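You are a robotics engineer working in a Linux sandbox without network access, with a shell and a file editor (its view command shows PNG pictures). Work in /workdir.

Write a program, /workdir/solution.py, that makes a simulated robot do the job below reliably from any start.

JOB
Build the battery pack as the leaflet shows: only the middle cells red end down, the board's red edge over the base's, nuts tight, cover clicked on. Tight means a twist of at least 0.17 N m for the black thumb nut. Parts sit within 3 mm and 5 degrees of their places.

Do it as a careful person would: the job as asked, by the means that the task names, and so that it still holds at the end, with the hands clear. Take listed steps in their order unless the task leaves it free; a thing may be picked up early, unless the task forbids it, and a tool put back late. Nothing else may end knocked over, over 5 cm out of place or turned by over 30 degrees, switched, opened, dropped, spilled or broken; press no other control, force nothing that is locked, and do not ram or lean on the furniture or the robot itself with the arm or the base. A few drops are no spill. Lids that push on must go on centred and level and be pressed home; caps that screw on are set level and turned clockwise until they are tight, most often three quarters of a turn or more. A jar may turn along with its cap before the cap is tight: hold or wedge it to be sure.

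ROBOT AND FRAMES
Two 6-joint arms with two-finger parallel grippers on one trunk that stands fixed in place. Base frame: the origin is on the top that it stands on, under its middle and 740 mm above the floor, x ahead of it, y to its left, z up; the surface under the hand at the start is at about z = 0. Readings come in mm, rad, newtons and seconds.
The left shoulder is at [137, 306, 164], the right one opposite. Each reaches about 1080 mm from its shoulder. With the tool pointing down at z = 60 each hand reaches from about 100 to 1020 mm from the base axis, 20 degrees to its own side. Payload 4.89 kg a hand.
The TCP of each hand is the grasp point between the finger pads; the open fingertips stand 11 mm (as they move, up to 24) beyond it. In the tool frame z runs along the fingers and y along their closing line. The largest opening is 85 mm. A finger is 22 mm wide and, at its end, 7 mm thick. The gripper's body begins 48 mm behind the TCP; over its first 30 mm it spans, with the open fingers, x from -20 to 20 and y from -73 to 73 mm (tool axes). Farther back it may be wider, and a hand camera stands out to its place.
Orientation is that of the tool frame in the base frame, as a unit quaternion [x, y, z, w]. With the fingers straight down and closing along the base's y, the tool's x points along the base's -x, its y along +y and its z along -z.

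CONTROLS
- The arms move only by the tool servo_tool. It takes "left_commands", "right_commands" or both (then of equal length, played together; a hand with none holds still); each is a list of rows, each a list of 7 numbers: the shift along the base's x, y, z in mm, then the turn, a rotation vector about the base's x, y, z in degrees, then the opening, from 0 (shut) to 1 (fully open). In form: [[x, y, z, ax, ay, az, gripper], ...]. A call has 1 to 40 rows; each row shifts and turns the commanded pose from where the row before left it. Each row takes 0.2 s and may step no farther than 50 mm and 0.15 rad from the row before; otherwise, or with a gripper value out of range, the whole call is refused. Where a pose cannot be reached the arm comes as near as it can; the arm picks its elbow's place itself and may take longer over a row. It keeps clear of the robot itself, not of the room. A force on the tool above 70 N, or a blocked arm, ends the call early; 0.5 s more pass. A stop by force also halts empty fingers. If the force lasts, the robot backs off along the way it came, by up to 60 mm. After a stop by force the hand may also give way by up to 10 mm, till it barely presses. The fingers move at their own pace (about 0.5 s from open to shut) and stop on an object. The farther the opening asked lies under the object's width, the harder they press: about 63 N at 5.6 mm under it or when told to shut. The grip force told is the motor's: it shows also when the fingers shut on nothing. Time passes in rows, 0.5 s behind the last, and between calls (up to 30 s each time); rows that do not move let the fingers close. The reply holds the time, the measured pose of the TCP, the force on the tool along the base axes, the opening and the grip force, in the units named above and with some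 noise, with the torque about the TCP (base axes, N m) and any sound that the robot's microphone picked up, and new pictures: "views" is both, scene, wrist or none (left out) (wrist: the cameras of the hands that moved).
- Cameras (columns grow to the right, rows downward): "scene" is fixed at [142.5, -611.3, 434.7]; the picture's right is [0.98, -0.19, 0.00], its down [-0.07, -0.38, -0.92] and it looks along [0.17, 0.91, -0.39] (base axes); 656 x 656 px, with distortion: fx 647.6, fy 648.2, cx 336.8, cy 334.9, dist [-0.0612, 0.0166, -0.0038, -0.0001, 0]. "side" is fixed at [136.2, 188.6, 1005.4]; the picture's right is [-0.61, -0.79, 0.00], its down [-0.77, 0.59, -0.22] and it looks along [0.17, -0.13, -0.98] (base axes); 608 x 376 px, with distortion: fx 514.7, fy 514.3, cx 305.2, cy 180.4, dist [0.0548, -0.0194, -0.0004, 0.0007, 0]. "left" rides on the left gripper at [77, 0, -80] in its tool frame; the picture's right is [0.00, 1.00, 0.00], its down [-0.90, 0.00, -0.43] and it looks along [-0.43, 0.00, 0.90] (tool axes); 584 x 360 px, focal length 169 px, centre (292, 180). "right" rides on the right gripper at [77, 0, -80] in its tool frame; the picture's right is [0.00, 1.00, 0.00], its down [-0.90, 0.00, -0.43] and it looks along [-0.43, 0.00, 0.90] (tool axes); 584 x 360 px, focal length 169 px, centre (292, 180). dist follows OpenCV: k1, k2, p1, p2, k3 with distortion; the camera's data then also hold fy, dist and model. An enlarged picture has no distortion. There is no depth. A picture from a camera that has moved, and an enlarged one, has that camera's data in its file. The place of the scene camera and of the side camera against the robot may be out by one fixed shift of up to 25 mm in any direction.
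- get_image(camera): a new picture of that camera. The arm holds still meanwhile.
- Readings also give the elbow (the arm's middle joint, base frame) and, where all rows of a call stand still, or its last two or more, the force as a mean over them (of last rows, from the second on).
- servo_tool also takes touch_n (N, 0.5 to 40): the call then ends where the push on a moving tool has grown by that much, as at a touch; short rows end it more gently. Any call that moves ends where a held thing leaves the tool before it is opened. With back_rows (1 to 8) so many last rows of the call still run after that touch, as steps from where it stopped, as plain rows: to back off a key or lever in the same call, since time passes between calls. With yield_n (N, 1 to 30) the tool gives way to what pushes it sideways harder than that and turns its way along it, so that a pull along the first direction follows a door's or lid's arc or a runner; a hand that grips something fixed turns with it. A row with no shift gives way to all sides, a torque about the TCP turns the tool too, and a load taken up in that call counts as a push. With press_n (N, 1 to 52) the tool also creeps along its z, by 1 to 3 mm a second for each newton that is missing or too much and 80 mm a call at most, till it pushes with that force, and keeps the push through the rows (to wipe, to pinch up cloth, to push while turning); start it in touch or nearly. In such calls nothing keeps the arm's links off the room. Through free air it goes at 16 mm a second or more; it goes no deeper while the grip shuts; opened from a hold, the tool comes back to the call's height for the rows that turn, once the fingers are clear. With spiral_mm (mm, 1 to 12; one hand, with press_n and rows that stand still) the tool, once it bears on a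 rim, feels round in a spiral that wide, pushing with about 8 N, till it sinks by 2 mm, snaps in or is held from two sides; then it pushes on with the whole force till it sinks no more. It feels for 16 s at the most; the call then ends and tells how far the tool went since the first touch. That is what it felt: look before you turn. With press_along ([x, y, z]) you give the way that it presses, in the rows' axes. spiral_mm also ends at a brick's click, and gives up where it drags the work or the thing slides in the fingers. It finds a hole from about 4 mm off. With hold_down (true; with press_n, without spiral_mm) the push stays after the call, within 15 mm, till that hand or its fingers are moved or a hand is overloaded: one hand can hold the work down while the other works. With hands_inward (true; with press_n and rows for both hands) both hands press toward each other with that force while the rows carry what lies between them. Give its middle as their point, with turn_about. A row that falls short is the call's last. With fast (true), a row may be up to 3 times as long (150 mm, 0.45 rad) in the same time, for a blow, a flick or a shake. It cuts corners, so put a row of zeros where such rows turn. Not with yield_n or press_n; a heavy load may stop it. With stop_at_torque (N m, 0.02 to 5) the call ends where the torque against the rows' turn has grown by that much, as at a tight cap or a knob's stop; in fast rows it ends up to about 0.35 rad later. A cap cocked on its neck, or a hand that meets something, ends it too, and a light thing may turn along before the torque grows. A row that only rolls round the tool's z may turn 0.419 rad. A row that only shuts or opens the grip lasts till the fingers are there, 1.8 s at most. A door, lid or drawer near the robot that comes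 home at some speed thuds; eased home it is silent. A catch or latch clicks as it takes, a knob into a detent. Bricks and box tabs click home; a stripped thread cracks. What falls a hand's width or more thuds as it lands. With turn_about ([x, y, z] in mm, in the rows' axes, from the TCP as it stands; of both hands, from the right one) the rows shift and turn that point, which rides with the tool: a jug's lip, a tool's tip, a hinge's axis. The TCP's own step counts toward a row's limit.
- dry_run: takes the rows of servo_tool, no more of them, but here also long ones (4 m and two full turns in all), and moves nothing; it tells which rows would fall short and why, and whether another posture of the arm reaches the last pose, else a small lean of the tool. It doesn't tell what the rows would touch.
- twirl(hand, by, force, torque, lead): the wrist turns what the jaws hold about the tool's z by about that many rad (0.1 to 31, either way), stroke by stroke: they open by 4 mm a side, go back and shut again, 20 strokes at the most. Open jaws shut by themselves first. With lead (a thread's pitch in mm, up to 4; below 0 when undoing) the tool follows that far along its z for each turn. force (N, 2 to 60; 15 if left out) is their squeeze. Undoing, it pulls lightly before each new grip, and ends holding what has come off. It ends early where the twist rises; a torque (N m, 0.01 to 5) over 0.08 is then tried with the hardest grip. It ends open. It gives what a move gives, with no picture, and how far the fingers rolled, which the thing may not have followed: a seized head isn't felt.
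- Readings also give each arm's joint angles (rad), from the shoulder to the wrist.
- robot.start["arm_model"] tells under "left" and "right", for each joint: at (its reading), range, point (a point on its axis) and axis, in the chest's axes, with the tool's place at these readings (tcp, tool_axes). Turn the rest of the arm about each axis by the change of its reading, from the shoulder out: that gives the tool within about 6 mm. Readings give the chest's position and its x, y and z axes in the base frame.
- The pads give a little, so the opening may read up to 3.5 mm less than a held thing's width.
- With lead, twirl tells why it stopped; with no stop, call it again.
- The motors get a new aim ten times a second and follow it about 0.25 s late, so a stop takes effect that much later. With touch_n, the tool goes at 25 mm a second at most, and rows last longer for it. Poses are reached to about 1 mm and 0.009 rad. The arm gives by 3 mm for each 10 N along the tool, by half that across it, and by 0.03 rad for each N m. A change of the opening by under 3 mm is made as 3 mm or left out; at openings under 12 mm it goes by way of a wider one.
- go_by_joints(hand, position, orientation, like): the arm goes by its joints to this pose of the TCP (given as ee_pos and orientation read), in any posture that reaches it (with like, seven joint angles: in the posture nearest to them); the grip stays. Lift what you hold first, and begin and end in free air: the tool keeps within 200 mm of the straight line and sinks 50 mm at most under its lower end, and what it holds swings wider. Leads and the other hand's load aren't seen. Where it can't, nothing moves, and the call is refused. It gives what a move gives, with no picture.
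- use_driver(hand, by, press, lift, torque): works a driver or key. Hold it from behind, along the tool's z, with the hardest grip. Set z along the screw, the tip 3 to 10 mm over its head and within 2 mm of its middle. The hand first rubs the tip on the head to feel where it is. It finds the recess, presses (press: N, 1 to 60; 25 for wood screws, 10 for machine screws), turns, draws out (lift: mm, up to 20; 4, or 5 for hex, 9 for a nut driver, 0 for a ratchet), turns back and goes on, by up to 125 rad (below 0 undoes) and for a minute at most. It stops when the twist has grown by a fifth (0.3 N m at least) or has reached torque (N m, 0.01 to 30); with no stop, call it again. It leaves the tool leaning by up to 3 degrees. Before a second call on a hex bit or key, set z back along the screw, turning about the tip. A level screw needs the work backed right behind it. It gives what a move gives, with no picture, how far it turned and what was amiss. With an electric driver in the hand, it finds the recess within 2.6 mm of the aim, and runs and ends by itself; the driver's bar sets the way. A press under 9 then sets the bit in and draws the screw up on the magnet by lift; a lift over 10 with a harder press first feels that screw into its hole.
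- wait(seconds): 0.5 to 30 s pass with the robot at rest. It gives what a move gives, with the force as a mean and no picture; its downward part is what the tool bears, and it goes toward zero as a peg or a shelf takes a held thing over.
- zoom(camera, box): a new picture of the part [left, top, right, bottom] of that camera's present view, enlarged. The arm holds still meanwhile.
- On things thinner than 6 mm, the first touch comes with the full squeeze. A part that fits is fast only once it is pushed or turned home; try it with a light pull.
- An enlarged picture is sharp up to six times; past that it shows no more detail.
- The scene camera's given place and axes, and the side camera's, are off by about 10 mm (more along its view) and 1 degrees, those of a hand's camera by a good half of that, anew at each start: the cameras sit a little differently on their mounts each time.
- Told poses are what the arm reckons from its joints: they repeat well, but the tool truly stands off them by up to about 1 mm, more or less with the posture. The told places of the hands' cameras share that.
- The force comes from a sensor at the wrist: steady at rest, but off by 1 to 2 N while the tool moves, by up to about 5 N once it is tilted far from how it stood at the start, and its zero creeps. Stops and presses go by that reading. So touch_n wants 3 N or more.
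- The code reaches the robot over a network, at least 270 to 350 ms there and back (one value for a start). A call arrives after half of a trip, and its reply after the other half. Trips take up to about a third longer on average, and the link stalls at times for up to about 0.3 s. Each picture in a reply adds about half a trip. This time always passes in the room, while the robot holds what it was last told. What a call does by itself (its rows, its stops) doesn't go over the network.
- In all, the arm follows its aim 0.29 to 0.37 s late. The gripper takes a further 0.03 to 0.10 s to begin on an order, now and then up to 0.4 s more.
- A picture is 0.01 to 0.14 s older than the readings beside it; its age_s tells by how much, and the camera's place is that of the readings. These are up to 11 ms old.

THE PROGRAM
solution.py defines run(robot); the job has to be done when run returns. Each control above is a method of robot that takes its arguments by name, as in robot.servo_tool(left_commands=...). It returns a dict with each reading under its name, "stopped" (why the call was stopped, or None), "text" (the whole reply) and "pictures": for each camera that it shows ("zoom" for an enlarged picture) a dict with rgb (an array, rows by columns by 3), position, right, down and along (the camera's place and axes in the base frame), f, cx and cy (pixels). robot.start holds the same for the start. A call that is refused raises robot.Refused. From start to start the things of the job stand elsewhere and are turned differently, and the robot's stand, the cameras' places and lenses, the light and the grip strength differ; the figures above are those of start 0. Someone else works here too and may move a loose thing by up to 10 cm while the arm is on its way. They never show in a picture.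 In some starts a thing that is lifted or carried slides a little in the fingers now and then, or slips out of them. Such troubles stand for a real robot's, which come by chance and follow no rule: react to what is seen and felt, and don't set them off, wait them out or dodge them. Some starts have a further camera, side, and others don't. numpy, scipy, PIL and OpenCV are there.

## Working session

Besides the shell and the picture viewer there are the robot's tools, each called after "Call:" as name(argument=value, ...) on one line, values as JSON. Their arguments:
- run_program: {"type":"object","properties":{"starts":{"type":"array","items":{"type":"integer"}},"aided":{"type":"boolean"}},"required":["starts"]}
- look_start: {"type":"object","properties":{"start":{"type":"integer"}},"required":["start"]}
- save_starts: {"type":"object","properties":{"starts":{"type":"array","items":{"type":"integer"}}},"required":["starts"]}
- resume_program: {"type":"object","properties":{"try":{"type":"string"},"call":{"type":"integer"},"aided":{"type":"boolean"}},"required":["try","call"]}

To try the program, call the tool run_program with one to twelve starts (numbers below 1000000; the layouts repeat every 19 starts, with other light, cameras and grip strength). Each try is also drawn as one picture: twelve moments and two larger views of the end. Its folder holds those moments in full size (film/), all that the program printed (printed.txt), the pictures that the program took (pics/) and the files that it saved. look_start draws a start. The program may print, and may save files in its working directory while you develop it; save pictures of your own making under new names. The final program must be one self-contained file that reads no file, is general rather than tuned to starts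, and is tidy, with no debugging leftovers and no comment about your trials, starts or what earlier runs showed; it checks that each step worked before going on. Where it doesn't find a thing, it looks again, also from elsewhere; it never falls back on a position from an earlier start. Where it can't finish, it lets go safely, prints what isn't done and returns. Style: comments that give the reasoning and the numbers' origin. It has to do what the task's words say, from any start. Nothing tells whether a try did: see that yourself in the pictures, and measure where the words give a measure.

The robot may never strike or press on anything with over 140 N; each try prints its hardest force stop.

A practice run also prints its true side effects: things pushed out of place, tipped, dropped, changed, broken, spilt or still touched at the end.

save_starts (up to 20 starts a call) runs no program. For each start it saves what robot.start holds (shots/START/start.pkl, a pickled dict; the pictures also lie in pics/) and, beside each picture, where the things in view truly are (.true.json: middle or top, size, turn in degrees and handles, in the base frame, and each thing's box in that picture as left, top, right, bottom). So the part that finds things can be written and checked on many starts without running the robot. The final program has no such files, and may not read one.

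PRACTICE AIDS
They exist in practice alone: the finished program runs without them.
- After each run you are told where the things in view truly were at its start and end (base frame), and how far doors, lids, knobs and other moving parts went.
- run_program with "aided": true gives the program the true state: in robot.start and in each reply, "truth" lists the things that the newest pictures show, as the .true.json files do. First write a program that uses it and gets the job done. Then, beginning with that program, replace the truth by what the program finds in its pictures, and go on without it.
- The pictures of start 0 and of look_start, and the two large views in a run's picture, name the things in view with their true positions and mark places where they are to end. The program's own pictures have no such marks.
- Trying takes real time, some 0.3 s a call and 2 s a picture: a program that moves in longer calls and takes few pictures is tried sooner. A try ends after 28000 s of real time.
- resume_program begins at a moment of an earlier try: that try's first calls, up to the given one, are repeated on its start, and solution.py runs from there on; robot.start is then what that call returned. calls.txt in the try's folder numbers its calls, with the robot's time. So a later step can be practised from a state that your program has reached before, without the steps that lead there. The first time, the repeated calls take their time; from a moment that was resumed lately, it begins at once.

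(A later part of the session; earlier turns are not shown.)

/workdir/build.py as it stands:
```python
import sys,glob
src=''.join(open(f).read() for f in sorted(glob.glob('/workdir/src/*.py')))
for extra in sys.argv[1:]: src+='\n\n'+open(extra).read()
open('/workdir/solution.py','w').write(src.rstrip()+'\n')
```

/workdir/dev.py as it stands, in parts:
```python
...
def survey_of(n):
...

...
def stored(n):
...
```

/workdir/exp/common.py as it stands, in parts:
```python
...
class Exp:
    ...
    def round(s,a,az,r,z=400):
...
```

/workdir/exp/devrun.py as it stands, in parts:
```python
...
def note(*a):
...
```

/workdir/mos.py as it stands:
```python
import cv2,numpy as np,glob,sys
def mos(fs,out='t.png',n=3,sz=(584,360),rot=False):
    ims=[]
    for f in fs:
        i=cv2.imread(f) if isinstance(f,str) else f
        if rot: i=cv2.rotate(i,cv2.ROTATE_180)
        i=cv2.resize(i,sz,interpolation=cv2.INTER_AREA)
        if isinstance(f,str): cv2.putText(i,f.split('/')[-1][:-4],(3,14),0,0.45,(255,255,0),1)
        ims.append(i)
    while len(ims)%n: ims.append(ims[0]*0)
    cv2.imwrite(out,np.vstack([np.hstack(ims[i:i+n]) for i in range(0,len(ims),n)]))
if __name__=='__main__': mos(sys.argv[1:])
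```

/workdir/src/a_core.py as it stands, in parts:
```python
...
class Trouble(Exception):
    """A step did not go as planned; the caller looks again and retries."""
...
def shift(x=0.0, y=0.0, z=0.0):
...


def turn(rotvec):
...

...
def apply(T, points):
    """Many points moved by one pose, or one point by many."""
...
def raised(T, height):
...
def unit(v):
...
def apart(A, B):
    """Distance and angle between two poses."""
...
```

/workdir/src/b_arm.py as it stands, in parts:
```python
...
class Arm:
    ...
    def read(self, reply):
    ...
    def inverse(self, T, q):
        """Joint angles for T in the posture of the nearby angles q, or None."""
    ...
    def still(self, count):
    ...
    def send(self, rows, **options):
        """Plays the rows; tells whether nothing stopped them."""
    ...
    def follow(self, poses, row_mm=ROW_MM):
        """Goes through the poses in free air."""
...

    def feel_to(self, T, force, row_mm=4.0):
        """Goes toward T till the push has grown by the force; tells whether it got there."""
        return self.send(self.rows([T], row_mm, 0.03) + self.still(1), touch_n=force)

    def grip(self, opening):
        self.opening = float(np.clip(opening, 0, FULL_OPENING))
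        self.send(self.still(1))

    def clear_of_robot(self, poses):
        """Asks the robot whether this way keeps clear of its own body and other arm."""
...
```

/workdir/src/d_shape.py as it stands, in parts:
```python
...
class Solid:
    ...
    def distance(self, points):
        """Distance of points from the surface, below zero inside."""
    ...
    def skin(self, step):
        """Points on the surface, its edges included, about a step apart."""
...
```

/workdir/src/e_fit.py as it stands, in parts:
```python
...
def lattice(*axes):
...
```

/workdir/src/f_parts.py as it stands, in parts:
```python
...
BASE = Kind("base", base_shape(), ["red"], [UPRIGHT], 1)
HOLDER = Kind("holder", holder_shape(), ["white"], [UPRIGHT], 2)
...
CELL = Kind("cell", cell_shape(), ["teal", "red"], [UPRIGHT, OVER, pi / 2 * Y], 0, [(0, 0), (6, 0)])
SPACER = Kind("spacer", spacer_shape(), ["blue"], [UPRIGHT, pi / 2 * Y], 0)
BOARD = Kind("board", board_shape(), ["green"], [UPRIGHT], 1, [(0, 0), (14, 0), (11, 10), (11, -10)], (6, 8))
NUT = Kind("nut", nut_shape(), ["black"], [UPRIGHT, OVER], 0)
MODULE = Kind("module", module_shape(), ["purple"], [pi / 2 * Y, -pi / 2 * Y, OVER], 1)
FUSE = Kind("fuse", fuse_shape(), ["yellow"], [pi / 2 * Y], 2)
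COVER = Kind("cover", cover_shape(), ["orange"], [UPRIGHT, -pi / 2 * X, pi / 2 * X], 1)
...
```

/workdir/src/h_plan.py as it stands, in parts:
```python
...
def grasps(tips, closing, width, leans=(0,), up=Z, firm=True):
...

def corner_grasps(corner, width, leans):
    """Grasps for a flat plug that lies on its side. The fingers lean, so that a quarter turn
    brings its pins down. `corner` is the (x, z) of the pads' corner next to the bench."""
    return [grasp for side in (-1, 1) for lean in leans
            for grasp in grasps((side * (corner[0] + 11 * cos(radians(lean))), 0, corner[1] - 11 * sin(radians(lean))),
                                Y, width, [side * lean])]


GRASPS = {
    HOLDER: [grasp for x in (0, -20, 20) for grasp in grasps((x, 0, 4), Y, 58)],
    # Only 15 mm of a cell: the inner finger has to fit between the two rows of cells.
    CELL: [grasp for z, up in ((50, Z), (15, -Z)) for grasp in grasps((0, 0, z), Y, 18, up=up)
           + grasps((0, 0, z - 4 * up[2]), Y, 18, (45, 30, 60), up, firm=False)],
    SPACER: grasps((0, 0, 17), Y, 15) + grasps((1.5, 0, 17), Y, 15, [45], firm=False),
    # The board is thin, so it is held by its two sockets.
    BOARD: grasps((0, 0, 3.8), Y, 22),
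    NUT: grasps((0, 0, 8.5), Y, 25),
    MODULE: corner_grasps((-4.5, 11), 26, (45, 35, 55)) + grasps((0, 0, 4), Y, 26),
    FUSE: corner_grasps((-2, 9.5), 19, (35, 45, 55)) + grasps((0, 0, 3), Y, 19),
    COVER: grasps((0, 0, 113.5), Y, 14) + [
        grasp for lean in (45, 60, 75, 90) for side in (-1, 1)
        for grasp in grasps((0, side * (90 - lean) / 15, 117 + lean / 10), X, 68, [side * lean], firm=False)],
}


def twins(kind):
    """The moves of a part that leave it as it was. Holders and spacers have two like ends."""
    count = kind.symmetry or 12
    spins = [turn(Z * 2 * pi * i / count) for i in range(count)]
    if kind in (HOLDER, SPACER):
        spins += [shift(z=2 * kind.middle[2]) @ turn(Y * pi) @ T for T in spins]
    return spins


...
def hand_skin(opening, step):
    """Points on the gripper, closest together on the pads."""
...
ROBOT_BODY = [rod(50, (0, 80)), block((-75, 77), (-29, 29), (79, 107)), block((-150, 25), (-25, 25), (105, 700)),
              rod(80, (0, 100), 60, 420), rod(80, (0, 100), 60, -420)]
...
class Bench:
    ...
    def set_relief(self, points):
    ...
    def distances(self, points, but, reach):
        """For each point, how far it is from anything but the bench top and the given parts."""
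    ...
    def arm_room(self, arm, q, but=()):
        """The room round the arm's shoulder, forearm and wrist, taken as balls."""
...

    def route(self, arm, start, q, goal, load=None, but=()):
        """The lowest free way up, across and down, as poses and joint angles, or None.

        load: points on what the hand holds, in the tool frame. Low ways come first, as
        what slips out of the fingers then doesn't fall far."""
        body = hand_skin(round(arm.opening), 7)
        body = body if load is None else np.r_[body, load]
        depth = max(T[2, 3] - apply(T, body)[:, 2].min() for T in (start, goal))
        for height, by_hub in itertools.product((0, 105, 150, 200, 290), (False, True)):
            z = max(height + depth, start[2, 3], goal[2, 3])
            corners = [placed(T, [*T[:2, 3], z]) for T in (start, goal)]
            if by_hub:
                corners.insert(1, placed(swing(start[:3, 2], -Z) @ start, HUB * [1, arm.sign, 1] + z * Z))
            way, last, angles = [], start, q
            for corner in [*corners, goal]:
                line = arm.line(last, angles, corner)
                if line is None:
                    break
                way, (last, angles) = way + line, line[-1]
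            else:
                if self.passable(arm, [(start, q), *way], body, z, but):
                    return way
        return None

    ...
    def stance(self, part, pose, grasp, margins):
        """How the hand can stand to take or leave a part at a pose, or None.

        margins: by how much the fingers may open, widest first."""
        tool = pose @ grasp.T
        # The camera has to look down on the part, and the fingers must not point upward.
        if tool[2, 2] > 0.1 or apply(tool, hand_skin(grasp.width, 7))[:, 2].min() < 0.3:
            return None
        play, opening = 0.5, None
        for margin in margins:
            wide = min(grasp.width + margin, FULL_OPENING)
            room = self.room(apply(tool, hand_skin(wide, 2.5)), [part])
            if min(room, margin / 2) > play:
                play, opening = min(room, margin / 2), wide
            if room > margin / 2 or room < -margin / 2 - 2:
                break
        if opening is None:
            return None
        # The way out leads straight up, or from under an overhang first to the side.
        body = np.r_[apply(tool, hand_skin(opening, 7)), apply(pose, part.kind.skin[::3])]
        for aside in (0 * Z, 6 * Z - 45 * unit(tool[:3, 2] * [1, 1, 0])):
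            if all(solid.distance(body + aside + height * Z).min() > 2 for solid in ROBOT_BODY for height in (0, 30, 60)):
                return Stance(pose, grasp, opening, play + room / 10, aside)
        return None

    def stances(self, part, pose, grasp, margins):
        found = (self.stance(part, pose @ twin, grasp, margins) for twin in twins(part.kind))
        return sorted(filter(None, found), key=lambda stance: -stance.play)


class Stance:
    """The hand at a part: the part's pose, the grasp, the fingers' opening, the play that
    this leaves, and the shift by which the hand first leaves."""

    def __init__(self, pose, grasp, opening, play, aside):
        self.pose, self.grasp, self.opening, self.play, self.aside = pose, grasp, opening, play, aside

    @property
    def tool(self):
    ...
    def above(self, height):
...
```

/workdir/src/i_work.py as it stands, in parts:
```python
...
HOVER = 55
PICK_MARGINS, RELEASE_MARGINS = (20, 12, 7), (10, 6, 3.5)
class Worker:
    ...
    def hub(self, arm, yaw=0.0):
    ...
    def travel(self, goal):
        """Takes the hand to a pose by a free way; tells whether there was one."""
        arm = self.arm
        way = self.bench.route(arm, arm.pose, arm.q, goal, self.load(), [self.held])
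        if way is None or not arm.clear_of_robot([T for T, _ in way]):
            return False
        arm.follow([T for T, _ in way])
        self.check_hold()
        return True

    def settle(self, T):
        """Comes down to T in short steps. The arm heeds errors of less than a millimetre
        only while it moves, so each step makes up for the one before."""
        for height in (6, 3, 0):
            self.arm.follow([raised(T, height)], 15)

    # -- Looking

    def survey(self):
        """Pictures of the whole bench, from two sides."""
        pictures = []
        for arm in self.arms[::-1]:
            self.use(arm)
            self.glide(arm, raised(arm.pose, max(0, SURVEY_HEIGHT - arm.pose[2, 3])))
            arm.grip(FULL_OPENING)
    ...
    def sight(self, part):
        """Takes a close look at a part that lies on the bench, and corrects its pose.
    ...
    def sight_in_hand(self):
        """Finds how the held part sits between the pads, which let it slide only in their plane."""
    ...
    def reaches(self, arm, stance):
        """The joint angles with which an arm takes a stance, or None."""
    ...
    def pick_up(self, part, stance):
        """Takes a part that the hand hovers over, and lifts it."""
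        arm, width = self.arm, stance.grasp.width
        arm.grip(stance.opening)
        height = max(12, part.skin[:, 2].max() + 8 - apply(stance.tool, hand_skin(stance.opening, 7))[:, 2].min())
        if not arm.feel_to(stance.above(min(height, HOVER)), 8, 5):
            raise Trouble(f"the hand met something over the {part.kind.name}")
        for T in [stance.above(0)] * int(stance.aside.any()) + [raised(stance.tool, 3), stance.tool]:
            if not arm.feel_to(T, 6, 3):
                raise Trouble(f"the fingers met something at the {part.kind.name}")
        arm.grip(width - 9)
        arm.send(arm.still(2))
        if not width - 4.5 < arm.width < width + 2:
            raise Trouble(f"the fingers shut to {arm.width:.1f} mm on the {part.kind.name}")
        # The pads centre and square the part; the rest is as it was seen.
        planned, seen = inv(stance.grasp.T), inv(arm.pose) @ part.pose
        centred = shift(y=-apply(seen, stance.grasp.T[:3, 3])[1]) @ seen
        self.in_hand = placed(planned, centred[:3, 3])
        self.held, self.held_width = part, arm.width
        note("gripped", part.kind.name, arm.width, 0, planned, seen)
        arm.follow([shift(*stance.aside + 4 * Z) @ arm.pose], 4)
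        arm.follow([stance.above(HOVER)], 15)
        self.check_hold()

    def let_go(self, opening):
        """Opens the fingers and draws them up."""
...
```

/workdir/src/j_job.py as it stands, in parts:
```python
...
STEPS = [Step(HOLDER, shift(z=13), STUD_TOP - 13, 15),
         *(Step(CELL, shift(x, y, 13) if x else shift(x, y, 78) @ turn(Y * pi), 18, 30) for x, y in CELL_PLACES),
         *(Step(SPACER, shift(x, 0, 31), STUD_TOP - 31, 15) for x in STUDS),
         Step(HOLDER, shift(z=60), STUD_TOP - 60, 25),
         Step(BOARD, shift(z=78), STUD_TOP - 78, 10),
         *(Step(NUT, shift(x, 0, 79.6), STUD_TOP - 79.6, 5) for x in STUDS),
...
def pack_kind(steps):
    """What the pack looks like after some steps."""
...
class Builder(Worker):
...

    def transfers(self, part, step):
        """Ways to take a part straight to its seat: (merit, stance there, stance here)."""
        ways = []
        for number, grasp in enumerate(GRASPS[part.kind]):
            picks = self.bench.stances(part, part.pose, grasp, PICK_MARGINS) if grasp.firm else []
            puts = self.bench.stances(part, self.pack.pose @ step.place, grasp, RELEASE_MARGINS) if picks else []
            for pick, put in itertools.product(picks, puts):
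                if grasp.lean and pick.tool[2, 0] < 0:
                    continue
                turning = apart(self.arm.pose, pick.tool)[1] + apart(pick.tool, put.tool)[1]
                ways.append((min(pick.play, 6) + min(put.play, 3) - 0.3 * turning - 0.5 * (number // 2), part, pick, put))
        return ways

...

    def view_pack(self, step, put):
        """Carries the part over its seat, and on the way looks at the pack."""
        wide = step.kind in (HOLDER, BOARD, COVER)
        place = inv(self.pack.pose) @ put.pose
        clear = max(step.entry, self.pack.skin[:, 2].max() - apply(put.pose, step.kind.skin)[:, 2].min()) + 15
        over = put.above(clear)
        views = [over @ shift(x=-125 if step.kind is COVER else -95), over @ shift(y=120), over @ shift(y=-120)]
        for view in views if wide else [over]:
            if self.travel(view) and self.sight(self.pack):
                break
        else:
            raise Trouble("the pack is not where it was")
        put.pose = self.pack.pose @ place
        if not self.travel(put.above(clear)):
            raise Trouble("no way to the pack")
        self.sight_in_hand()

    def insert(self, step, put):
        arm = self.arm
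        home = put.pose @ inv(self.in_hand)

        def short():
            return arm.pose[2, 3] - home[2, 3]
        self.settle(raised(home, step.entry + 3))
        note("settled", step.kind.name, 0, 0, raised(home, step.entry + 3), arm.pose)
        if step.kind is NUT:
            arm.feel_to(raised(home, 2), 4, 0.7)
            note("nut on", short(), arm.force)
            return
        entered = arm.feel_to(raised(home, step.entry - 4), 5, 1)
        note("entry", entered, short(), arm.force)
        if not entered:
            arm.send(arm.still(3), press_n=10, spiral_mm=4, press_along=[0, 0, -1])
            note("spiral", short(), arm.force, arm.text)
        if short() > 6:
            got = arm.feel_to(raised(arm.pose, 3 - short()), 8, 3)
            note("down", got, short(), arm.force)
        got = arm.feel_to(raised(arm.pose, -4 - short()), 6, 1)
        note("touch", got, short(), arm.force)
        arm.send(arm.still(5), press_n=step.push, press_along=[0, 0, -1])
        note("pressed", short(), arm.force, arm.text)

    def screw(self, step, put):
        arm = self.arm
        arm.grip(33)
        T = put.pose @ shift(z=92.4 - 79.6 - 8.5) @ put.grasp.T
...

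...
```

```bash
cd /workdir
python - <<'E'
p='src/b_arm.py';s=open(p).read()
a=s.index("    def feel_to");b=s.index("    def grip(")
s=s[:a]+'''    def feel(self, move, force, row_mm=4.0):
        """Shifts the tool till the push has grown by the force; tells whether it got all the way.

        It is one call, since each call measures the growth from its own start."""
        count = int(np.clip(ceil(norm(move) / row_mm), 1, 38))
        rows = self.rows([shift(*move) @ self.pose], norm(move) / count + 1e-6, 1)
        return self.send(rows + self.still(2), touch_n=force)

    def settle(self, T):
        """Comes down to T. Each move to the side lands some 0.3 mm off at random, whereas a
        plain descent keeps its line, so the hand corrects only till it has had a good landing."""
        self.follow([raised(T, 12)], 15)
        for height in (10, 8, 6, 4, 2):
            if norm(T[:2, 3] - self.pose[:2, 3]) < 0.3 and apart(T, self.pose)[1] < 0.006:
                break
            self.follow([raised(T, height)])
        self.follow([raised(self.pose, T[2, 3] - self.pose[2, 3])])

    def press(self, force, rows=5, **options):
        """Presses straight down, then takes the push off: the arm gives by 0.4 mm a newton."""
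        self.send(self.still(rows), press_n=force, press_along=[0, 0, -1], **options)
        text = self.text
        self.send(self.rows([raised(self.pose, max(0, 0.4 * self.force[2] - 0.5))], 4, 1) + self.still(2))
        return text

'''+s[b:]
open(p,'w').write(s)

p='src/i_work.py';s=open(p).read()
a=s.index("    def settle");b=s.index("    # -- Looking")
s=s[:a]+s[b:]
a=s.index("        arm.grip(stance.opening)\n        height");b=s.index("        arm.grip(width - 9)")
s=s[:a]+'''        height = part.skin[:, 2].max() + 4 - apply(stance.tool, hand_skin(stance.opening, 7))[:, 2].min()
        moves = [-height * Z]
        if stance.aside.any():
            height, moves = HOVER - 12, [(12 - HOVER) * Z, -stance.aside * [1, 1, 0], -stance.aside[2] * Z]
        arm.settle(stance.above(height))
        for move in moves:
            if not arm.feel(move, 6, 3):
                raise Trouble(f"the fingers met something at the {part.kind.name}")
'''+s[b:]
open(p,'w').write(s)

p='src/j_job.py';s=open(p).read()
a=s.index("        self.settle(raised(home");b=s.index("    def screw")
s=s[:a]+'''        arm.settle(raised(home, step.entry + 3))
        note("settled", step.kind.name, 0, 0, raised(home, step.entry + 3), arm.pose)
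        if step.kind is NUT:
            arm.feel((2 - short()) * Z, 4, 0.7)
            note("nut on", short(), arm.force)
            return
        entered = arm.feel(-7 * Z, 5, 1)
        note("entry", entered, short(), arm.force)
        if not entered:
            note("spiral", arm.press(10, 3, spiral_mm=4), short(), arm.force)
        if short() > 6:
            got = arm.feel((3 - short()) * Z, 8, 3)
            note("down", got, short(), arm.force)
        got = arm.feel((-5 - short()) * Z, 6, 1)
        note("touch", got, short(), arm.force, arm.text)
        if short() > 1:
            note("pressed", arm.press(step.push), short(), arm.force)

'''+s[b:]
open(p,'w').write(s)
E
cat > /tmp/p3.py <<'E'
import sys;sys.path.insert(0,'/workdir')
from dev import *
from scipy.sparse.csgraph import connected_components
n=19
arms,pics,truth=survey_of(n);cl,kn=stored(n);del pics
tree = KDTree(cl);_, c = connected_components(tree.sparse_distance_matrix(tree, 15, output_type="coo_matrix"));cl=cl[np.bincount(c)[c] > 25]
b=Builder(arms['left'].robot);b.bench.parts=kn;b.bench.set_relief(cl);b.pack=[p for p in kn if p.kind is BASE][0];b.arm=b.arms[0]
for part in [p for p in kn if p.kind in (NUT,MODULE)]:
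    print(part.kind.name,part.pose.round(1)[:3].ravel())
    for g in GRASPS[part.kind][:6]:
      for tw in twins(part.kind)[:4]:
        T=part.pose@tw@g.T;pts=apply(T,hand_skin(g.width+12,2.5));d=b.bench.distances(pts,[part],15)
        print('  ',g.lean,T[2,2].round(2),'low',apply(T,hand_skin(g.width,7))[:,2].min().round(1),'room',d.min().round(1),pts[d.argmin()].round())
E
python /tmp/p3.py
```

```text
module [  0.    0.2  -1.  148.5  -0.   -1.   -0.2 109.7  -1.    0.   -0.    6.7]
   45 -0.7 low 2.0 room 4.8 [80. 31. 76.]
   45 -0.7 low 2.0 room 4.8 [80. 31. 76.]
   35 -0.57 low 2.0 room 2.6 [79. 30. 77.]
   35 -0.57 low -17.8 room 2.6 [79. 30. 77.]
   55 -0.82 low 2.0 room 11.7 [88. 32. 83.]
   55 -0.82 low 2.0 room 11.7 [88. 32. 83.]
nut [  1.    0.3  -0.  418.   -0.3   1.    0.  160.4   0.   -0.    1.   -0.9]
   0 -1.0 low 7.4 room 15.0 [422. 133.  47.]
   0 -1.0 low 7.5 room 15.0 [435. 139.  47.]
   0 -1.0 low 7.4 room 15.0 [444. 151.  47.]
   0 -1.0 low 7.5 room 15.0 [445. 165.  47.]
   0 -1.0 low 7.4 room 15.0 [414. 188.  47.]
   0 -1.0 low 7.5 room 15.0 [400. 182.  47.]
   0 -1.0 low 7.4 room 15.0 [392. 171.  47.]
   0 -1.0 low 7.5 room 12.8 [437. 263. 105.]
nut [  1.   -0.    0.  477.6   0.    1.    0.  221.9  -0.   -0.    1.   -0.7]
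   0 -1.0 low 7.6 room -16.0 [490. 289.  93.]
   0 -1.0 low 7.6 room -12.4 [454. 287.  96.]
   0 -1.0 low 7.7 room -7.4 [488. 282. 101.]
   0 -1.0 low 7.6 room -7.3 [495. 280. 101.]
   0 -1.0 low 7.6 room -16.0 [490. 289.  93.]
   0 -1.0 low 7.6 room -12.4 [454. 287.  96.]
   0 -1.0 low 7.7 room -3.7 [504. 301. 105.]
   0 -1.0 low 7.6 room -6.8 [475. 326. 118.]
```

```bash
cd /workdir && cat > /tmp/p3.py <<'E'
import sys;sys.path.insert(0,'/workdir')
from dev import *
from scipy.sparse.csgraph import connected_components
n=19
arms,pics,truth=survey_of(n);cl,kn=stored(n);del pics
tree = KDTree(cl);_, c = connected_components(tree.sparse_distance_matrix(tree, 15, output_type="coo_matrix"));cl=cl[np.bincount(c)[c] > 25]
b=Builder(arms['left'].robot);b.bench.parts=[p for p in kn if p.kind in(BASE,MODULE,COVER)];b.bench.set_relief(cl);b.pack=[p for p in kn if p.kind is BASE][0];b.arm=b.arms[0]
b.pack.kind=pack_kind(STEPS[:14])
part=[p for p in kn if p.kind is MODULE][0]
for g in GRASPS[part.kind]:
  for pose in (part.pose,b.pack.pose@STEPS[14].place):
        T=pose@g.T;pts=apply(T,hand_skin(g.width+6,2.5));d=b.bench.distances(pts,[part],15)
        st=Stance(pose,g,30,0,0*Z)
        print('  ',g.lean,T[:3,2].round(2),'cam',T[2,0].round(1),'low',apply(T,hand_skin(g.width,7))[:,2].min().round(1),'room',d.min().round(1),apply(inv(pose),pts[d.argmin()]).round(),[None if (q:=b.reaches(a,st)) is None else round(b.bench.arm_room(a,q,[part])) for a in b.arms],end='')
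  print()
E
python /tmp/p3.py
```

```text
   45 [ 0.7   0.11 -0.7 ] cam 0.7 low 2.0 room 6.7 [-68.  68.  78.] [-70, 11]   45 [ 0.07 -0.71 -0.7 ] cam -0.7 low 86.6 room 5.0 [-10.  16.  -2.] [11, 11]
   45 [ 0.7   0.11 -0.7 ] cam -0.7 low 2.0 room 6.7 [-68.  68.  78.] [-70, 11]   45 [ 0.07 -0.71 -0.7 ] cam 0.7 low 86.6 room 5.0 [-10.  16.  -2.] [11, 11]
   35 [ 0.81  0.12 -0.57] cam 0.8 low 2.0 room 4.6 [-70.  68.  79.] [-65, 11]   35 [ 0.06 -0.57 -0.82] cam -0.6 low 89.6 room 5.1 [-12. -16.   0.] [11, 11]
   35 [ 0.81  0.12 -0.57] cam -0.8 low -17.8 room 4.6 [-70.  68.  79.] [-65, 11]   35 [ 0.06 -0.57 -0.82] cam 0.6 low 89.6 room 5.1 [-12. -16.   0.] [11, 11]
   55 [ 0.57  0.08 -0.82] cam 0.6 low 2.0 room 12.8 [-76.  65.  71.] [-77, 11]   55 [ 0.09 -0.82 -0.57] cam -0.8 low 64.6 room 4.4 [-26. -16.   6.] [11, None]
   55 [ 0.57  0.08 -0.82] cam -0.6 low 2.0 room 12.8 [-76.  65.  71.] [-77, 11]   55 [ 0.09 -0.82 -0.57] cam 0.8 low 84.2 room 4.4 [-26. -16.   6.] [11, None]
   45 [0.69 0.11 0.71] cam 0.7 low -183.3 room 15.0 [ 38. -23.  23.] [None, None]   45 [-0.08  0.7  -0.71] cam 0.7 low 86.7 room 5.0 [  8. -16.  -1.] [11, 11]
   45 [0.69 0.11 0.71] cam -0.7 low -183.3 room 15.0 [23. 23. 38.] [None, None]   45 [-0.08  0.7  -0.71] cam -0.7 low 86.7 room 5.0 [  8. -16.  -1.] [11, 11]
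   35 [0.81 0.13 0.58] cam 0.8 low -159.2 room 15.0 [ 36. -23.  30.] [None, None]   35 [-0.06  0.57 -0.82] cam 0.6 low 89.7 room 5.1 [12. 16.  0.] [11, 11]
   35 [0.81 0.13 0.58] cam -0.8 low -160.6 room 15.0 [18. 23. 43.] [None, None]   35 [-0.06  0.57 -0.82] cam -0.6 low 89.7 room 5.1 [12. 16.  0.] [11, 11]
   55 [0.56 0.09 0.82] cam 0.6 low -201.6 room 15.0 [ 40. -23.  15.] [None, None]   55 [-0.09  0.81 -0.58] cam 0.8 low 84.2 room 4.7 [ 9. 18. -7.] [11, 11]
   55 [0.56 0.09 0.82] cam -0.6 low -201.6 room 15.0 [27. 23. 33.] [None, None]   55 [-0.09  0.81 -0.58] cam -0.8 low 65.6 room 4.7 [ 9. 18. -7.] [11, 11]
   0 [0.99 0.16 0.01] cam 1.0 low -51.2 room -3.5 [ -4.  39. 163.] [None, -41]   0 [-0. -0. -1.] cam -0.0 low 95.2 room 6.7 [ -1. -16.   5.] [11, 11]
   0 [0.99 0.16 0.01] cam -1.0 low -97.1 room -3.5 [ -4.  39. 163.] [None, None]   0 [-0. -0. -1.] cam 0.0 low 95.2 room 6.7 [-11. -16.   5.] [11, 11]
```

```bash
cd /workdir && python - <<'E'
p='src/h_plan.py';s=open(p).read()
a=s.index("GRASPS = {");b=s.index("def twins")
s=s[:a]+'''GRASPS = {
    HOLDER: [grasp for x in (0, -20, 20) for grasp in grasps((x, 0, 4), Y, 58)]
    + grasps((0, 0, 7), Y, 58, [25], firm=False),
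    # Only 15 mm of a cell: the inner finger has to fit between the two rows of cells.
    CELL: [grasp for z, up in ((50, Z), (15, -Z)) for grasp in grasps((0, 0, z), Y, 18, up=up)
           + grasps((0, 0, z - 4 * up[2]), Y, 18, (45, 30, 60), up, firm=False)],
    SPACER: grasps((0, 0, 17), Y, 15) + grasps((1.5, 0, 15), Y, 15, (45, 25), firm=False),
    # The board is thin, so it is held by its two sockets.
    BOARD: grasps((0, 0, 3.8), Y, 22) + grasps((0, 0, 6.5), Y, 22, (-20, 20), firm=False),
    NUT: grasps((0, 0, 8.5), Y, 25) + grasps((-2, 0, 8.5), Y, 25, (20, 35), firm=False),
    MODULE: corner_grasps((-4.5, 11), 26, (45, 35, 55)) + grasps((0, 0, 4), Y, 26)
    + corner_grasps((-4.5, 18), 26, [90], firm=False),
    FUSE: corner_grasps((-2, 9.5), 19, (35, 45, 55)) + corner_grasps((-2, 17), 19, [90], firm=False),
    # A cover that lies on its side is taken by the ends of its handle.
    COVER: grasps((0, 0, 113.5), Y, 14) + grasps((0, 0, 117), Y, 14, (-25, 25), firm=False) + [
        grasp for lean in (45, 60, 75, 90) for side in (-1, 1)
        for grasp in grasps((0, side * (90 - lean) / 15, 117 + lean / 10), X, 68, [side * lean], firm=False)],
}


'''+s[b:]
s=s.replace("def corner_grasps(corner, width, leans):","def corner_grasps(corner, width, leans, firm=True):").replace("Y, width, [side * lean])]","Y, width, [side * lean], firm=firm)]")
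a=s.index("        # The way out leads straight up");b=s.index("    def stances")
s=s[:a]+'''        # The way out leads straight up, or from under the trunk's plate first to the side.
        hand, ahead = apply(tool, hand_skin(opening, 7)), unit(tool[:3, 2] * [1, 1, 0])
        body = np.r_[hand, apply(pose, part.kind.skin[::3])]
        for rise, aside in ((0, 0 * Z), (6, -45 * ahead), (20, 45 * ahead)):
            shifts = [rise * Z, rise * Z + aside / 2, *(aside + (rise + more) * Z for more in (0, 30, 60))]
            if all(solid.distance(body + move).min() > 2 for solid in ROBOT_BODY for move in shifts):
                if not rise or all(self.room(hand + move) > 1 for move in shifts):
                    return Stance(pose, grasp, opening, play + room / 10, rise * Z + aside)
        return None

'''+s[b:]
s=s.replace('''    def stances(self, part, pose, grasp, margins):
        found = (self.stance(part, pose @ twin, grasp, margins) for twin in twins(part.kind))
        return sorted(filter(None, found), key=lambda stance: -stance.play)
''','''    def stances(self, part, pose, grasp, margins):
        return list(filter(None, (self.stance(part, pose @ twin, grasp, margins) for twin in twins(part.kind))))

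    def free_spots(self, part, count=4):
        """Places in the middle of the bench with the most room round them."""
        spots = lattice(np.arange(150, 440, 10), np.arange(-260, 340, 10), [6])
        room, best = self.distances(spots, [part], 150), []
        room = np.minimum(room, self.distances(spots + 90 * Z, [part], 150))
        for _ in range(count):
            best.append(spots[room.argmax()] * [1, 1, 0])
            room[norm(spots - best[-1], axis=1) < 70] = -1
        return best
''')
s=s.replace('''        # The camera has to look down on the part, and the fingers must not point upward.
''','')
open(p,'w').write(s)

p='src/i_work.py';s=open(p).read()
s=s.replace("""height, moves = HOVER - 12, [(12 - HOVER) * Z, -stance.aside * [1, 1, 0], -stance.aside[2] * Z]""","""height, moves = 10, [-10 * Z, -stance.aside * [1, 1, 0], -stance.aside[2] * Z]""")
open(p,'w').write(s)

p='src/j_job.py';s=open(p).read()
a=s.index("    def transfers");b=s.index("    def view_pack")
s=s[:a]+'''    def moves(self, part, targets, firm):
        """Ways to take a part to one of some poses: (merit, part, stance at it, stance there)."""
        ways = []
        for number, grasp in enumerate(GRASPS[part.kind]):
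            if firm and not grasp.firm:
                continue
            picks = self.bench.stances(part, part.pose, grasp, PICK_MARGINS)
            picks = [pick for pick in picks if pick.tool[2, 0] > -0.5]      # the camera has to look down on it
            for rank, target in enumerate(targets if picks else []):
                for put in self.bench.stances(part, target, grasp, RELEASE_MARGINS):
                    for pick in picks:
                        turning = apart(self.arm.pose, pick.tool)[1] + apart(pick.tool, put.tool)[1]
                        merit = min(pick.play, 6) + min(put.play, 3) - 0.3 * turning - 0.5 * (number // 2) - 0.1 * rank
                        ways.append((merit, part, pick, put))
        return ways

    def choose(self, ways, clear):
        """Brings a hand over the part of the best way that an arm can go, and tells which that is."""
        ways.sort(key=lambda way: -way[0])
        for arm in sorted(self.arms, key=lambda arm: arm is not self.arm):
            reached, tries = {}, 0
            for _, part, pick, put in ways:
                for stance in (pick, put):
                    if stance not in reached:
                        q = self.reaches(arm, stance)
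                        reached[stance] = q is not None and self.bench.arm_room(arm, q, [part]) > 3
                    if not reached[stance]:
                        break
                else:
                    self.use(arm)
                    arm.opening = pick.opening
                    there = self.bench.route(arm, arm.pose, arm.q, pick.above(HOVER))
                    down = there and arm.line(*there[-1], pick.tool)
                    reached[pick] = bool(down) and arm.clear_of_robot([T for T, _ in there + down])
                    load = apply(inv(pick.grasp.T), part.kind.skin[::3])
                    on = reached[pick] and self.bench.route(arm, *there[-1], put.above(clear), load, [part], pick.grasp.width)
                    seat = on and arm.line(*on[-1], put.tool)
                    if seat and arm.clear_of_robot([T for T, _ in there + on + seat]):
                        arm.follow([T for T, _ in there])
                        note("chosen", part.kind.name, arm.side, pick.grasp.lean, pick.opening, round(pick.play, 1), pick.aside, put.opening, round(put.play, 1))
                        return part, pick, put
                    note("rejected", arm.side, bool(there), bool(down), reached[pick], bool(on), bool(seat))
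                    reached[put] = not reached[pick]
                    tries += 1
                    if tries > 20:
                        break
        return None

    def take(self, part, pick):
        """Looks at the part from close by, and picks it up unless it lies otherwise than thought."""
        before = part.pose
        if not self.sight(part):
            raise Trouble(f"the {part.kind.name} is not where it was")
        if apart(before, part.pose)[1] > 0.3:
            return False
        part.pose = pick.pose = part.pose @ inv(before) @ pick.pose
        self.pick_up(part, pick)
        return True

    def relay(self, parts, step):
        """Sets a part down in the open, standing as nearly as it can the way that it goes in."""
        kind, up = step.kind, step.place[:3, 2]
        for rest in sorted(kind.rests, key=lambda rest: -round(rest[:3, 2] @ up, 1)):
            for part in parts:
                yaws = kind.yaws(rest, 8)
                targets = [shift(*spot) @ turn(Z * yaw) @ rest for spot in self.bench.free_spots(part) for yaw in yaws]
                targets = [T for T in targets if self.bench.room(apply(T, kind.skin), [part]) > 8 and self.leads_on(T, step)]
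                choice = self.choose(self.moves(part, targets, False), HOVER)
                if choice:
                    part, pick, put = choice
                    if self.take(part, pick):
                        self.set_down(put)
                    return
        raise Trouble(f"no way to take a {kind.name}")

    def leads_on(self, pose, step):
        """A flat part is next taken from behind, which the hand can only do from the robot's side."""
        return abs(pose[2, 2]) > 0.5 or step.kind.shape.is_round or pose[0, 2] < 0.1

    def set_down(self, put):
        if not self.travel(put.above(HOVER)):
            raise Trouble("no way to a free spot")
        self.sight_in_hand()
        self.arm.settle(raised(put.pose @ inv(self.in_hand), 6))
        self.arm.feel(-12 * Z, 3, 0.7)
        part = self.held
        self.let_go(put.opening)
        self.sight(part)

    def fetch(self, step):
        for _ in range(5):
            loose = [part for part in self.bench.parts if part.kind is step.kind]
            seat = self.pack.pose @ step.place
            choice = self.choose([way for part in loose for way in self.moves(part, [seat], True)], step.entry + 20)
            if choice is None:
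                self.relay(loose, step)
            elif self.take(*choice[:2]):
                return choice[2]
        raise Trouble(f"no way to take a {step.kind.name} to the pack")

'''+s[b:]
open(p,'w').write(s)
p='src/h_plan.py';s=open(p).read()
s=s.replace("def route(self, arm, start, q, goal, load=None, but=()):","def route(self, arm, start, q, goal, load=None, but=(), opening=None):").replace("hand_skin(round(arm.opening), 7)","hand_skin(round(opening or arm.opening), 7)")
open(p,'w').write(s)
p='src/i_work.py';s=open(p).read()
s=s.replace("self.load(), [self.held])","self.load(), [self.held], self.held and arm.width)")
open(p,'w').write(s)
E
echo '{"keep":1,"until":13,"resume":"/workdir/runs/014_start0/s01.ckpt"}' > cfg.json; python build.py exp/devrun.py
cat > /tmp/p2.py <<'E'
import sys;sys.path.insert(0,'/workdir')
import dev
from dev import *
import time
msgs=[]
dev.note=lambda *a:msgs.append(a)
from scipy.sparse.csgraph import connected_components
for n in map(int,sys.argv[1:]):
    arms,pics,truth=survey_of(n);cl,kn=stored(n);del pics
    tree = KDTree(cl);_, c = connected_components(tree.sparse_distance_matrix(tree, 15, output_type="coo_matrix"));cl=cl[np.bincount(c)[c] > 25]
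    b=Builder(arms['left'].robot);b.bench.parts=kn;T0=time.time();b.bench.set_relief(cl);b.pack=[p for p in kn if p.kind is BASE][0]
    b.arm=b.arms[0]
    def go(a,T): a.q=a.line(a.pose,a.q,T)[-1][1];a.pose=T
    for a in b.arms:
        a.clear_of_robot=lambda p:True
        a.follow=lambda poses,mm=0,a=a:[go(a,T) for T in poses]
        go(a,b.hub(a))
    def use(a):
        if a is not b.arm: b.arm=a;a.pose=b.hub(a);a.q=a.inverse(a.pose,a.q_model)
    b.use=use
    def take(part,pick): b.held=part;b.in_hand=inv(pick.grasp.T);b.arm.width=pick.grasp.width;return True
    def set_down(put):
        ok=b.travel(put.above(HOVER));b.held.pose=put.pose;b.held=None;line.append(f'RELAY{put.pose[:2,3].round()}z{put.pose[2,2]:.0f}'+('' if ok else '!!'))
    b.take,b.set_down,b.check_hold=take,set_down,lambda:0
    line=[]
    for step in STEPS:
        t0=time.time();msgs.clear()
        try:
            put=b.fetch(step);part=b.held
            if not b.travel(put.above(step.entry+40)): line.append('NOTRAVEL')
            m=msgs[-1];line.append(f'{m[1][:3]}:{m[2][0]}'+(f'{m[3]}' if m[3] else '')+(f'(p{m[5]})' if m[5]<4 else '')+('A' if m[6].any() else '')+(f'(r{m[8]})' if m[8]<1.8 else ''))
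        except Trouble as e:
            line.append('FAIL '+str(e));part=[p for p in b.bench.parts if p.kind is step.kind][0]
        rej=sum(m[0]=='rejected' for m in msgs)
        if rej: line[-1]+=f'x{rej}'
        b.held=None;b.bench.parts.remove(part);b.done.append(step);b.pack.kind=pack_kind(b.done)
        if time.time()-t0>8: line[-1]+=f'[{time.time()-t0:.0f}s]'
    print(n%19,f'{time.time()-T0:.0f}s',' '.join(line),flush=True)
E
(OMP_NUM_THREADS=1 python /tmp/p2.py $(seq 19 28) > /tmp/a.txt 2>&1 &  OMP_NUM_THREADS=1 python /tmp/p2.py $(seq 29 37) > /tmp/b.txt 2>&1; wait); cat /tmp/a.txt /tmp/b.txt
```

```text
0 15s hol:r cel:r cel:r cel:r cel:r cel:r cel:r spa:r spa:r hol:r boa:r nut:r RELAY[250. 320.]z1 nut:r fus:r55 RELAY[257. 320.]z0 mod:r45 cov:l
1 14s hol:r cel:r cel:r cel:r cel:r cel:r cel:r spa:r spa:r hol:r boa:r nut:r nut:r fus:r35 mod:l35x1 cov:l
2 17s hol:rx2 cel:r cel:r cel:r cel:r cel:r cel:r spa:r spa:r hol:r boa:r nut:r nut:r fus:r35 mod:r45 cov:l
3 16s hol:r cel:r cel:r cel:r cel:r cel:r cel:r spa:r spa:r hol:r boa:r nut:r nut:r fus:r35 mod:r45 cov:r
4 14s hol:r cel:r cel:r cel:r cel:r cel:r cel:r spa:r spa:r hol:l boa:l nut:l nut:l FAIL no way to take a fuse FAIL no way to take a module cov:l
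5 19s RELAY[ 150. -140.]z1 hol:rx8 cel:r cel:r cel:r cel:r cel:r cel:r spa:r spa:r FAIL no way to take a holder boa:r nut:r nut:r fus:l45 RELAY[310. 337.]z0 mod:l45 cov:l
6 18s hol:rx2 cel:r cel:r cel:r cel:r cel:r cel:rx2 spa:r spa:r hol:r boa:r nut:r nut:r fus:r55(p3.1) RELAY[220. 243.]z0 RELAY[220. 243.]z0 RELAY[220. 243.]z0 RELAY[220. 243.]z0 RELAY[220. 243.]z0 FAIL no way to take a module to the pack cov:r
7 56s hol:r cel:r cel:r cel:r cel:r cel:lx4 cel:l spa:l RELAY[150. 260.]z1 RELAY[150. 260.]z1 RELAY[150. 260.]z1 RELAY[150. 260.]z1 RELAY[150. 260.]z1 FAIL no way to take a spacer to the packx1[13s] RELAY[220. 210.]z1 RELAY[220. 210.]z1 RELAY[220. 210.]z1 RELAY[220. 210.]z1 RELAY[220. 210.]z1 FAIL no way to take a holder to the pack[10s] boa:l(p3.9) nut:l nut:l FAIL no way to take a fuse mod:l45 RELAY[290. 200.]z1 RELAY[290. 200.]z1 RELAY[290. 200.]z1 RELAY[290. 200.]z1 RELAY[290. 200.]z1 FAIL no way to take a cover to the pack[18s]
8 13s hol:r cel:r cel:r cel:r cel:r cel:r cel:r spa:r spa:r FAIL no way to take a holder boa:r nut:r nut:r fus:r55 RELAY[150. 183.]z0 mod:r45 cov:r
9 16s hol:rx4 cel:r cel:r cel:r cel:r cel:r cel:r spa:r spa:r(p1.3) hol:r boa:r nut:r RELAY[290. 300.]z1 nut:r fus:r55 RELAY[ 157. -130.]z0 mod:r45 cov:r
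10 13s hol:r cel:r cel:r cel:r cel:r cel:r cel:r spa:r spa:r hol:r boa:r nut:r nut:r fus:r55 mod:r45 cov:r
11 14s hol:rx3 cel:r cel:r cel:r cel:r cel:r cel:r spa:r spa:r FAIL no way to take a holder boa:r nut:r nut:r fus:r45 mod:l45 RELAY[380. 310.]z1 cov:l
12 15s hol:r cel:r cel:r cel:r cel:r cel:r RELAY[210. 290.]z1 cel:r spa:r spa:r hol:r boa:r nut:r nut:r FAIL no way to take a fuse RELAY[250. 317.]z0 mod:r55 cov:r
13 13s hol:r cel:r cel:r cel:r cel:r cel:r cel:r spa:r spa:r hol:r boa:r nut:r nut:r(p2.7) FAIL no way to take a fuse mod:l35x1 cov:l
14 16s hol:r cel:r cel:r cel:r cel:r cel:r cel:r spa:r spa:r hol:r boa:r nut:r RELAY[150. 180.]z1 nut:r fus:r45 mod:r45 cov:r
15 16s hol:r cel:r cel:r cel:r cel:r cel:r cel:r spa:r spa:r hol:r boa:r nut:r RELAY[300. 280.]z1 nut:r RELAY[305. 275.]z0 fus:r35 mod:r55(p0.7) cov:r
16 16s hol:r cel:r cel:r cel:r cel:r cel:r cel:r spa:r spa:r FAIL no way to take a holder boa:r nut:r nut:r fus:r55 RELAY[160. 247.]z0 mod:r55 cov:r
17 18s hol:r cel:r cel:r cel:r cel:r cel:r cel:r spa:r spa:r hol:r boa:r nut:r nut:r RELAY[210. 256.]z0 fus:r55 RELAY[210. 257.]z0 mod:r55 cov:r
18 15s hol:r cel:r cel:r cel:r cel:r cel:r cel:r spa:r spa:r hol:r boa:r nut:r nut:r(p3.1) FAIL no way to take a fuse mod:r45 cov:r
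```

Call:
resume_program(try="014_start0", call=139)

```text
start 0: the program ran to its end; ended at 648 s after 268 calls; force stops 0; side effects: pack holder1 is still touched; picture: runs/018_start0/film.png
truly, at the start (base frame, mm): battery pack base middle [252.0, 118.0, 44.0], turned -84.0 degrees; cell holder middle [342.0, 246.0, 9.0], turned -176.0 degrees; cell holder middle [341.0, 380.0, 9.0], turned 83.0 degrees; teal cell middle [178.0, -38.0, 38.0], turned 82.0 degrees; teal cell middle [184.0, 3.0, 38.0], turned 152.0 degrees; teal cell middle [177.0, -157.0, 32.0], turned -12.0 degrees; teal cell middle [266.0, 12.0, 32.0], turned -156.0 degrees; teal cell middle [217.0, -86.0, 38.0], turned 2.0 degrees; teal cell middle [223.0, -45.0, 38.0], turned 72.0 degrees; blue spacer middle [238.0, 287.0, 15.0], turned 85.0 degrees; blue spacer middle [306.0, -117.0, 15.0], turned 15.0 degrees; green contact board middle [452.0, -39.0, 16.0], turned 176.0 degrees; black thumb nut middle [418.0, 160.0, 8.0], turned 79.0 degrees; black thumb nut middle [478.0, 221.0, 8.0], turned -55.0 degrees; yellow blade fuse middle [346.0, -25.0, 3.0], turned -99.0 degrees; purple balance module middle [145.0, 109.0, 7.0], turned 10.0 degrees
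truly, at the end (base frame, mm): battery pack base middle [253.0, 118.0, 44.0], turned -84.0 degrees; cell holder middle [253.0, 118.0, 23.0], turned 96.0 degrees; cell holder middle [277.0, 383.0, 9.0], turned 80.0 degrees; teal cell middle [268.0, 144.0, 46.0], turned 107.0 degrees; teal cell middle [270.0, 120.0, 46.0], turned 162.0 degrees; teal cell middle [238.0, 92.0, 46.0], turned -24.0 degrees; teal cell middle [273.0, 95.0, 46.0], turned -169.0 degrees; teal cell middle [235.0, 116.0, 46.0], turned -25.0 degrees; teal cell middle [233.0, 140.0, 46.0], turned 75.0 degrees; blue spacer middle [248.0, 165.0, 47.0], turned 84.0 degrees; blue spacer middle [258.0, 72.0, 47.0], turned 27.0 degrees; green contact board middle [452.0, -39.0, 16.0], turned 176.0 degrees; black thumb nut middle [418.0, 160.0, 8.0], turned 79.0 degrees; black thumb nut middle [478.0, 221.0, 8.0], turned -55.0 degrees; yellow blade fuse middle [346.0, -25.0, 3.0], turned -99.0 degrees; purple balance module middle [145.0, 109.0, 7.0], turned 10.0 degrees
Traceback (most recent call last):
  File "solution.py", line 1829, in run
    b.add(step); save(b, f's{len(b.done):02d}')
    ~~~~~^^^^^^
  File "solution.py", line 1748, in add
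    put = self.fetch(step)
  File "solution.py", line 1689, in fetch
    elif self.take(*choice[:2]):
         ~~~~~~~~~^^^^^^^^^^^^^
  File "solution.py", line 1649, in take
    self.pick_up(part, pick)
    ~~~~~~~~~~~~^^^^^^^^^^^^
  File "solution.py", line 1518, in pick_up
    raise Trouble(f"the fingers met something at the {part.kind.name}")
<run_path>.Trouble: the fingers met something at the holder

calls 407 sim 648 wall 414
```

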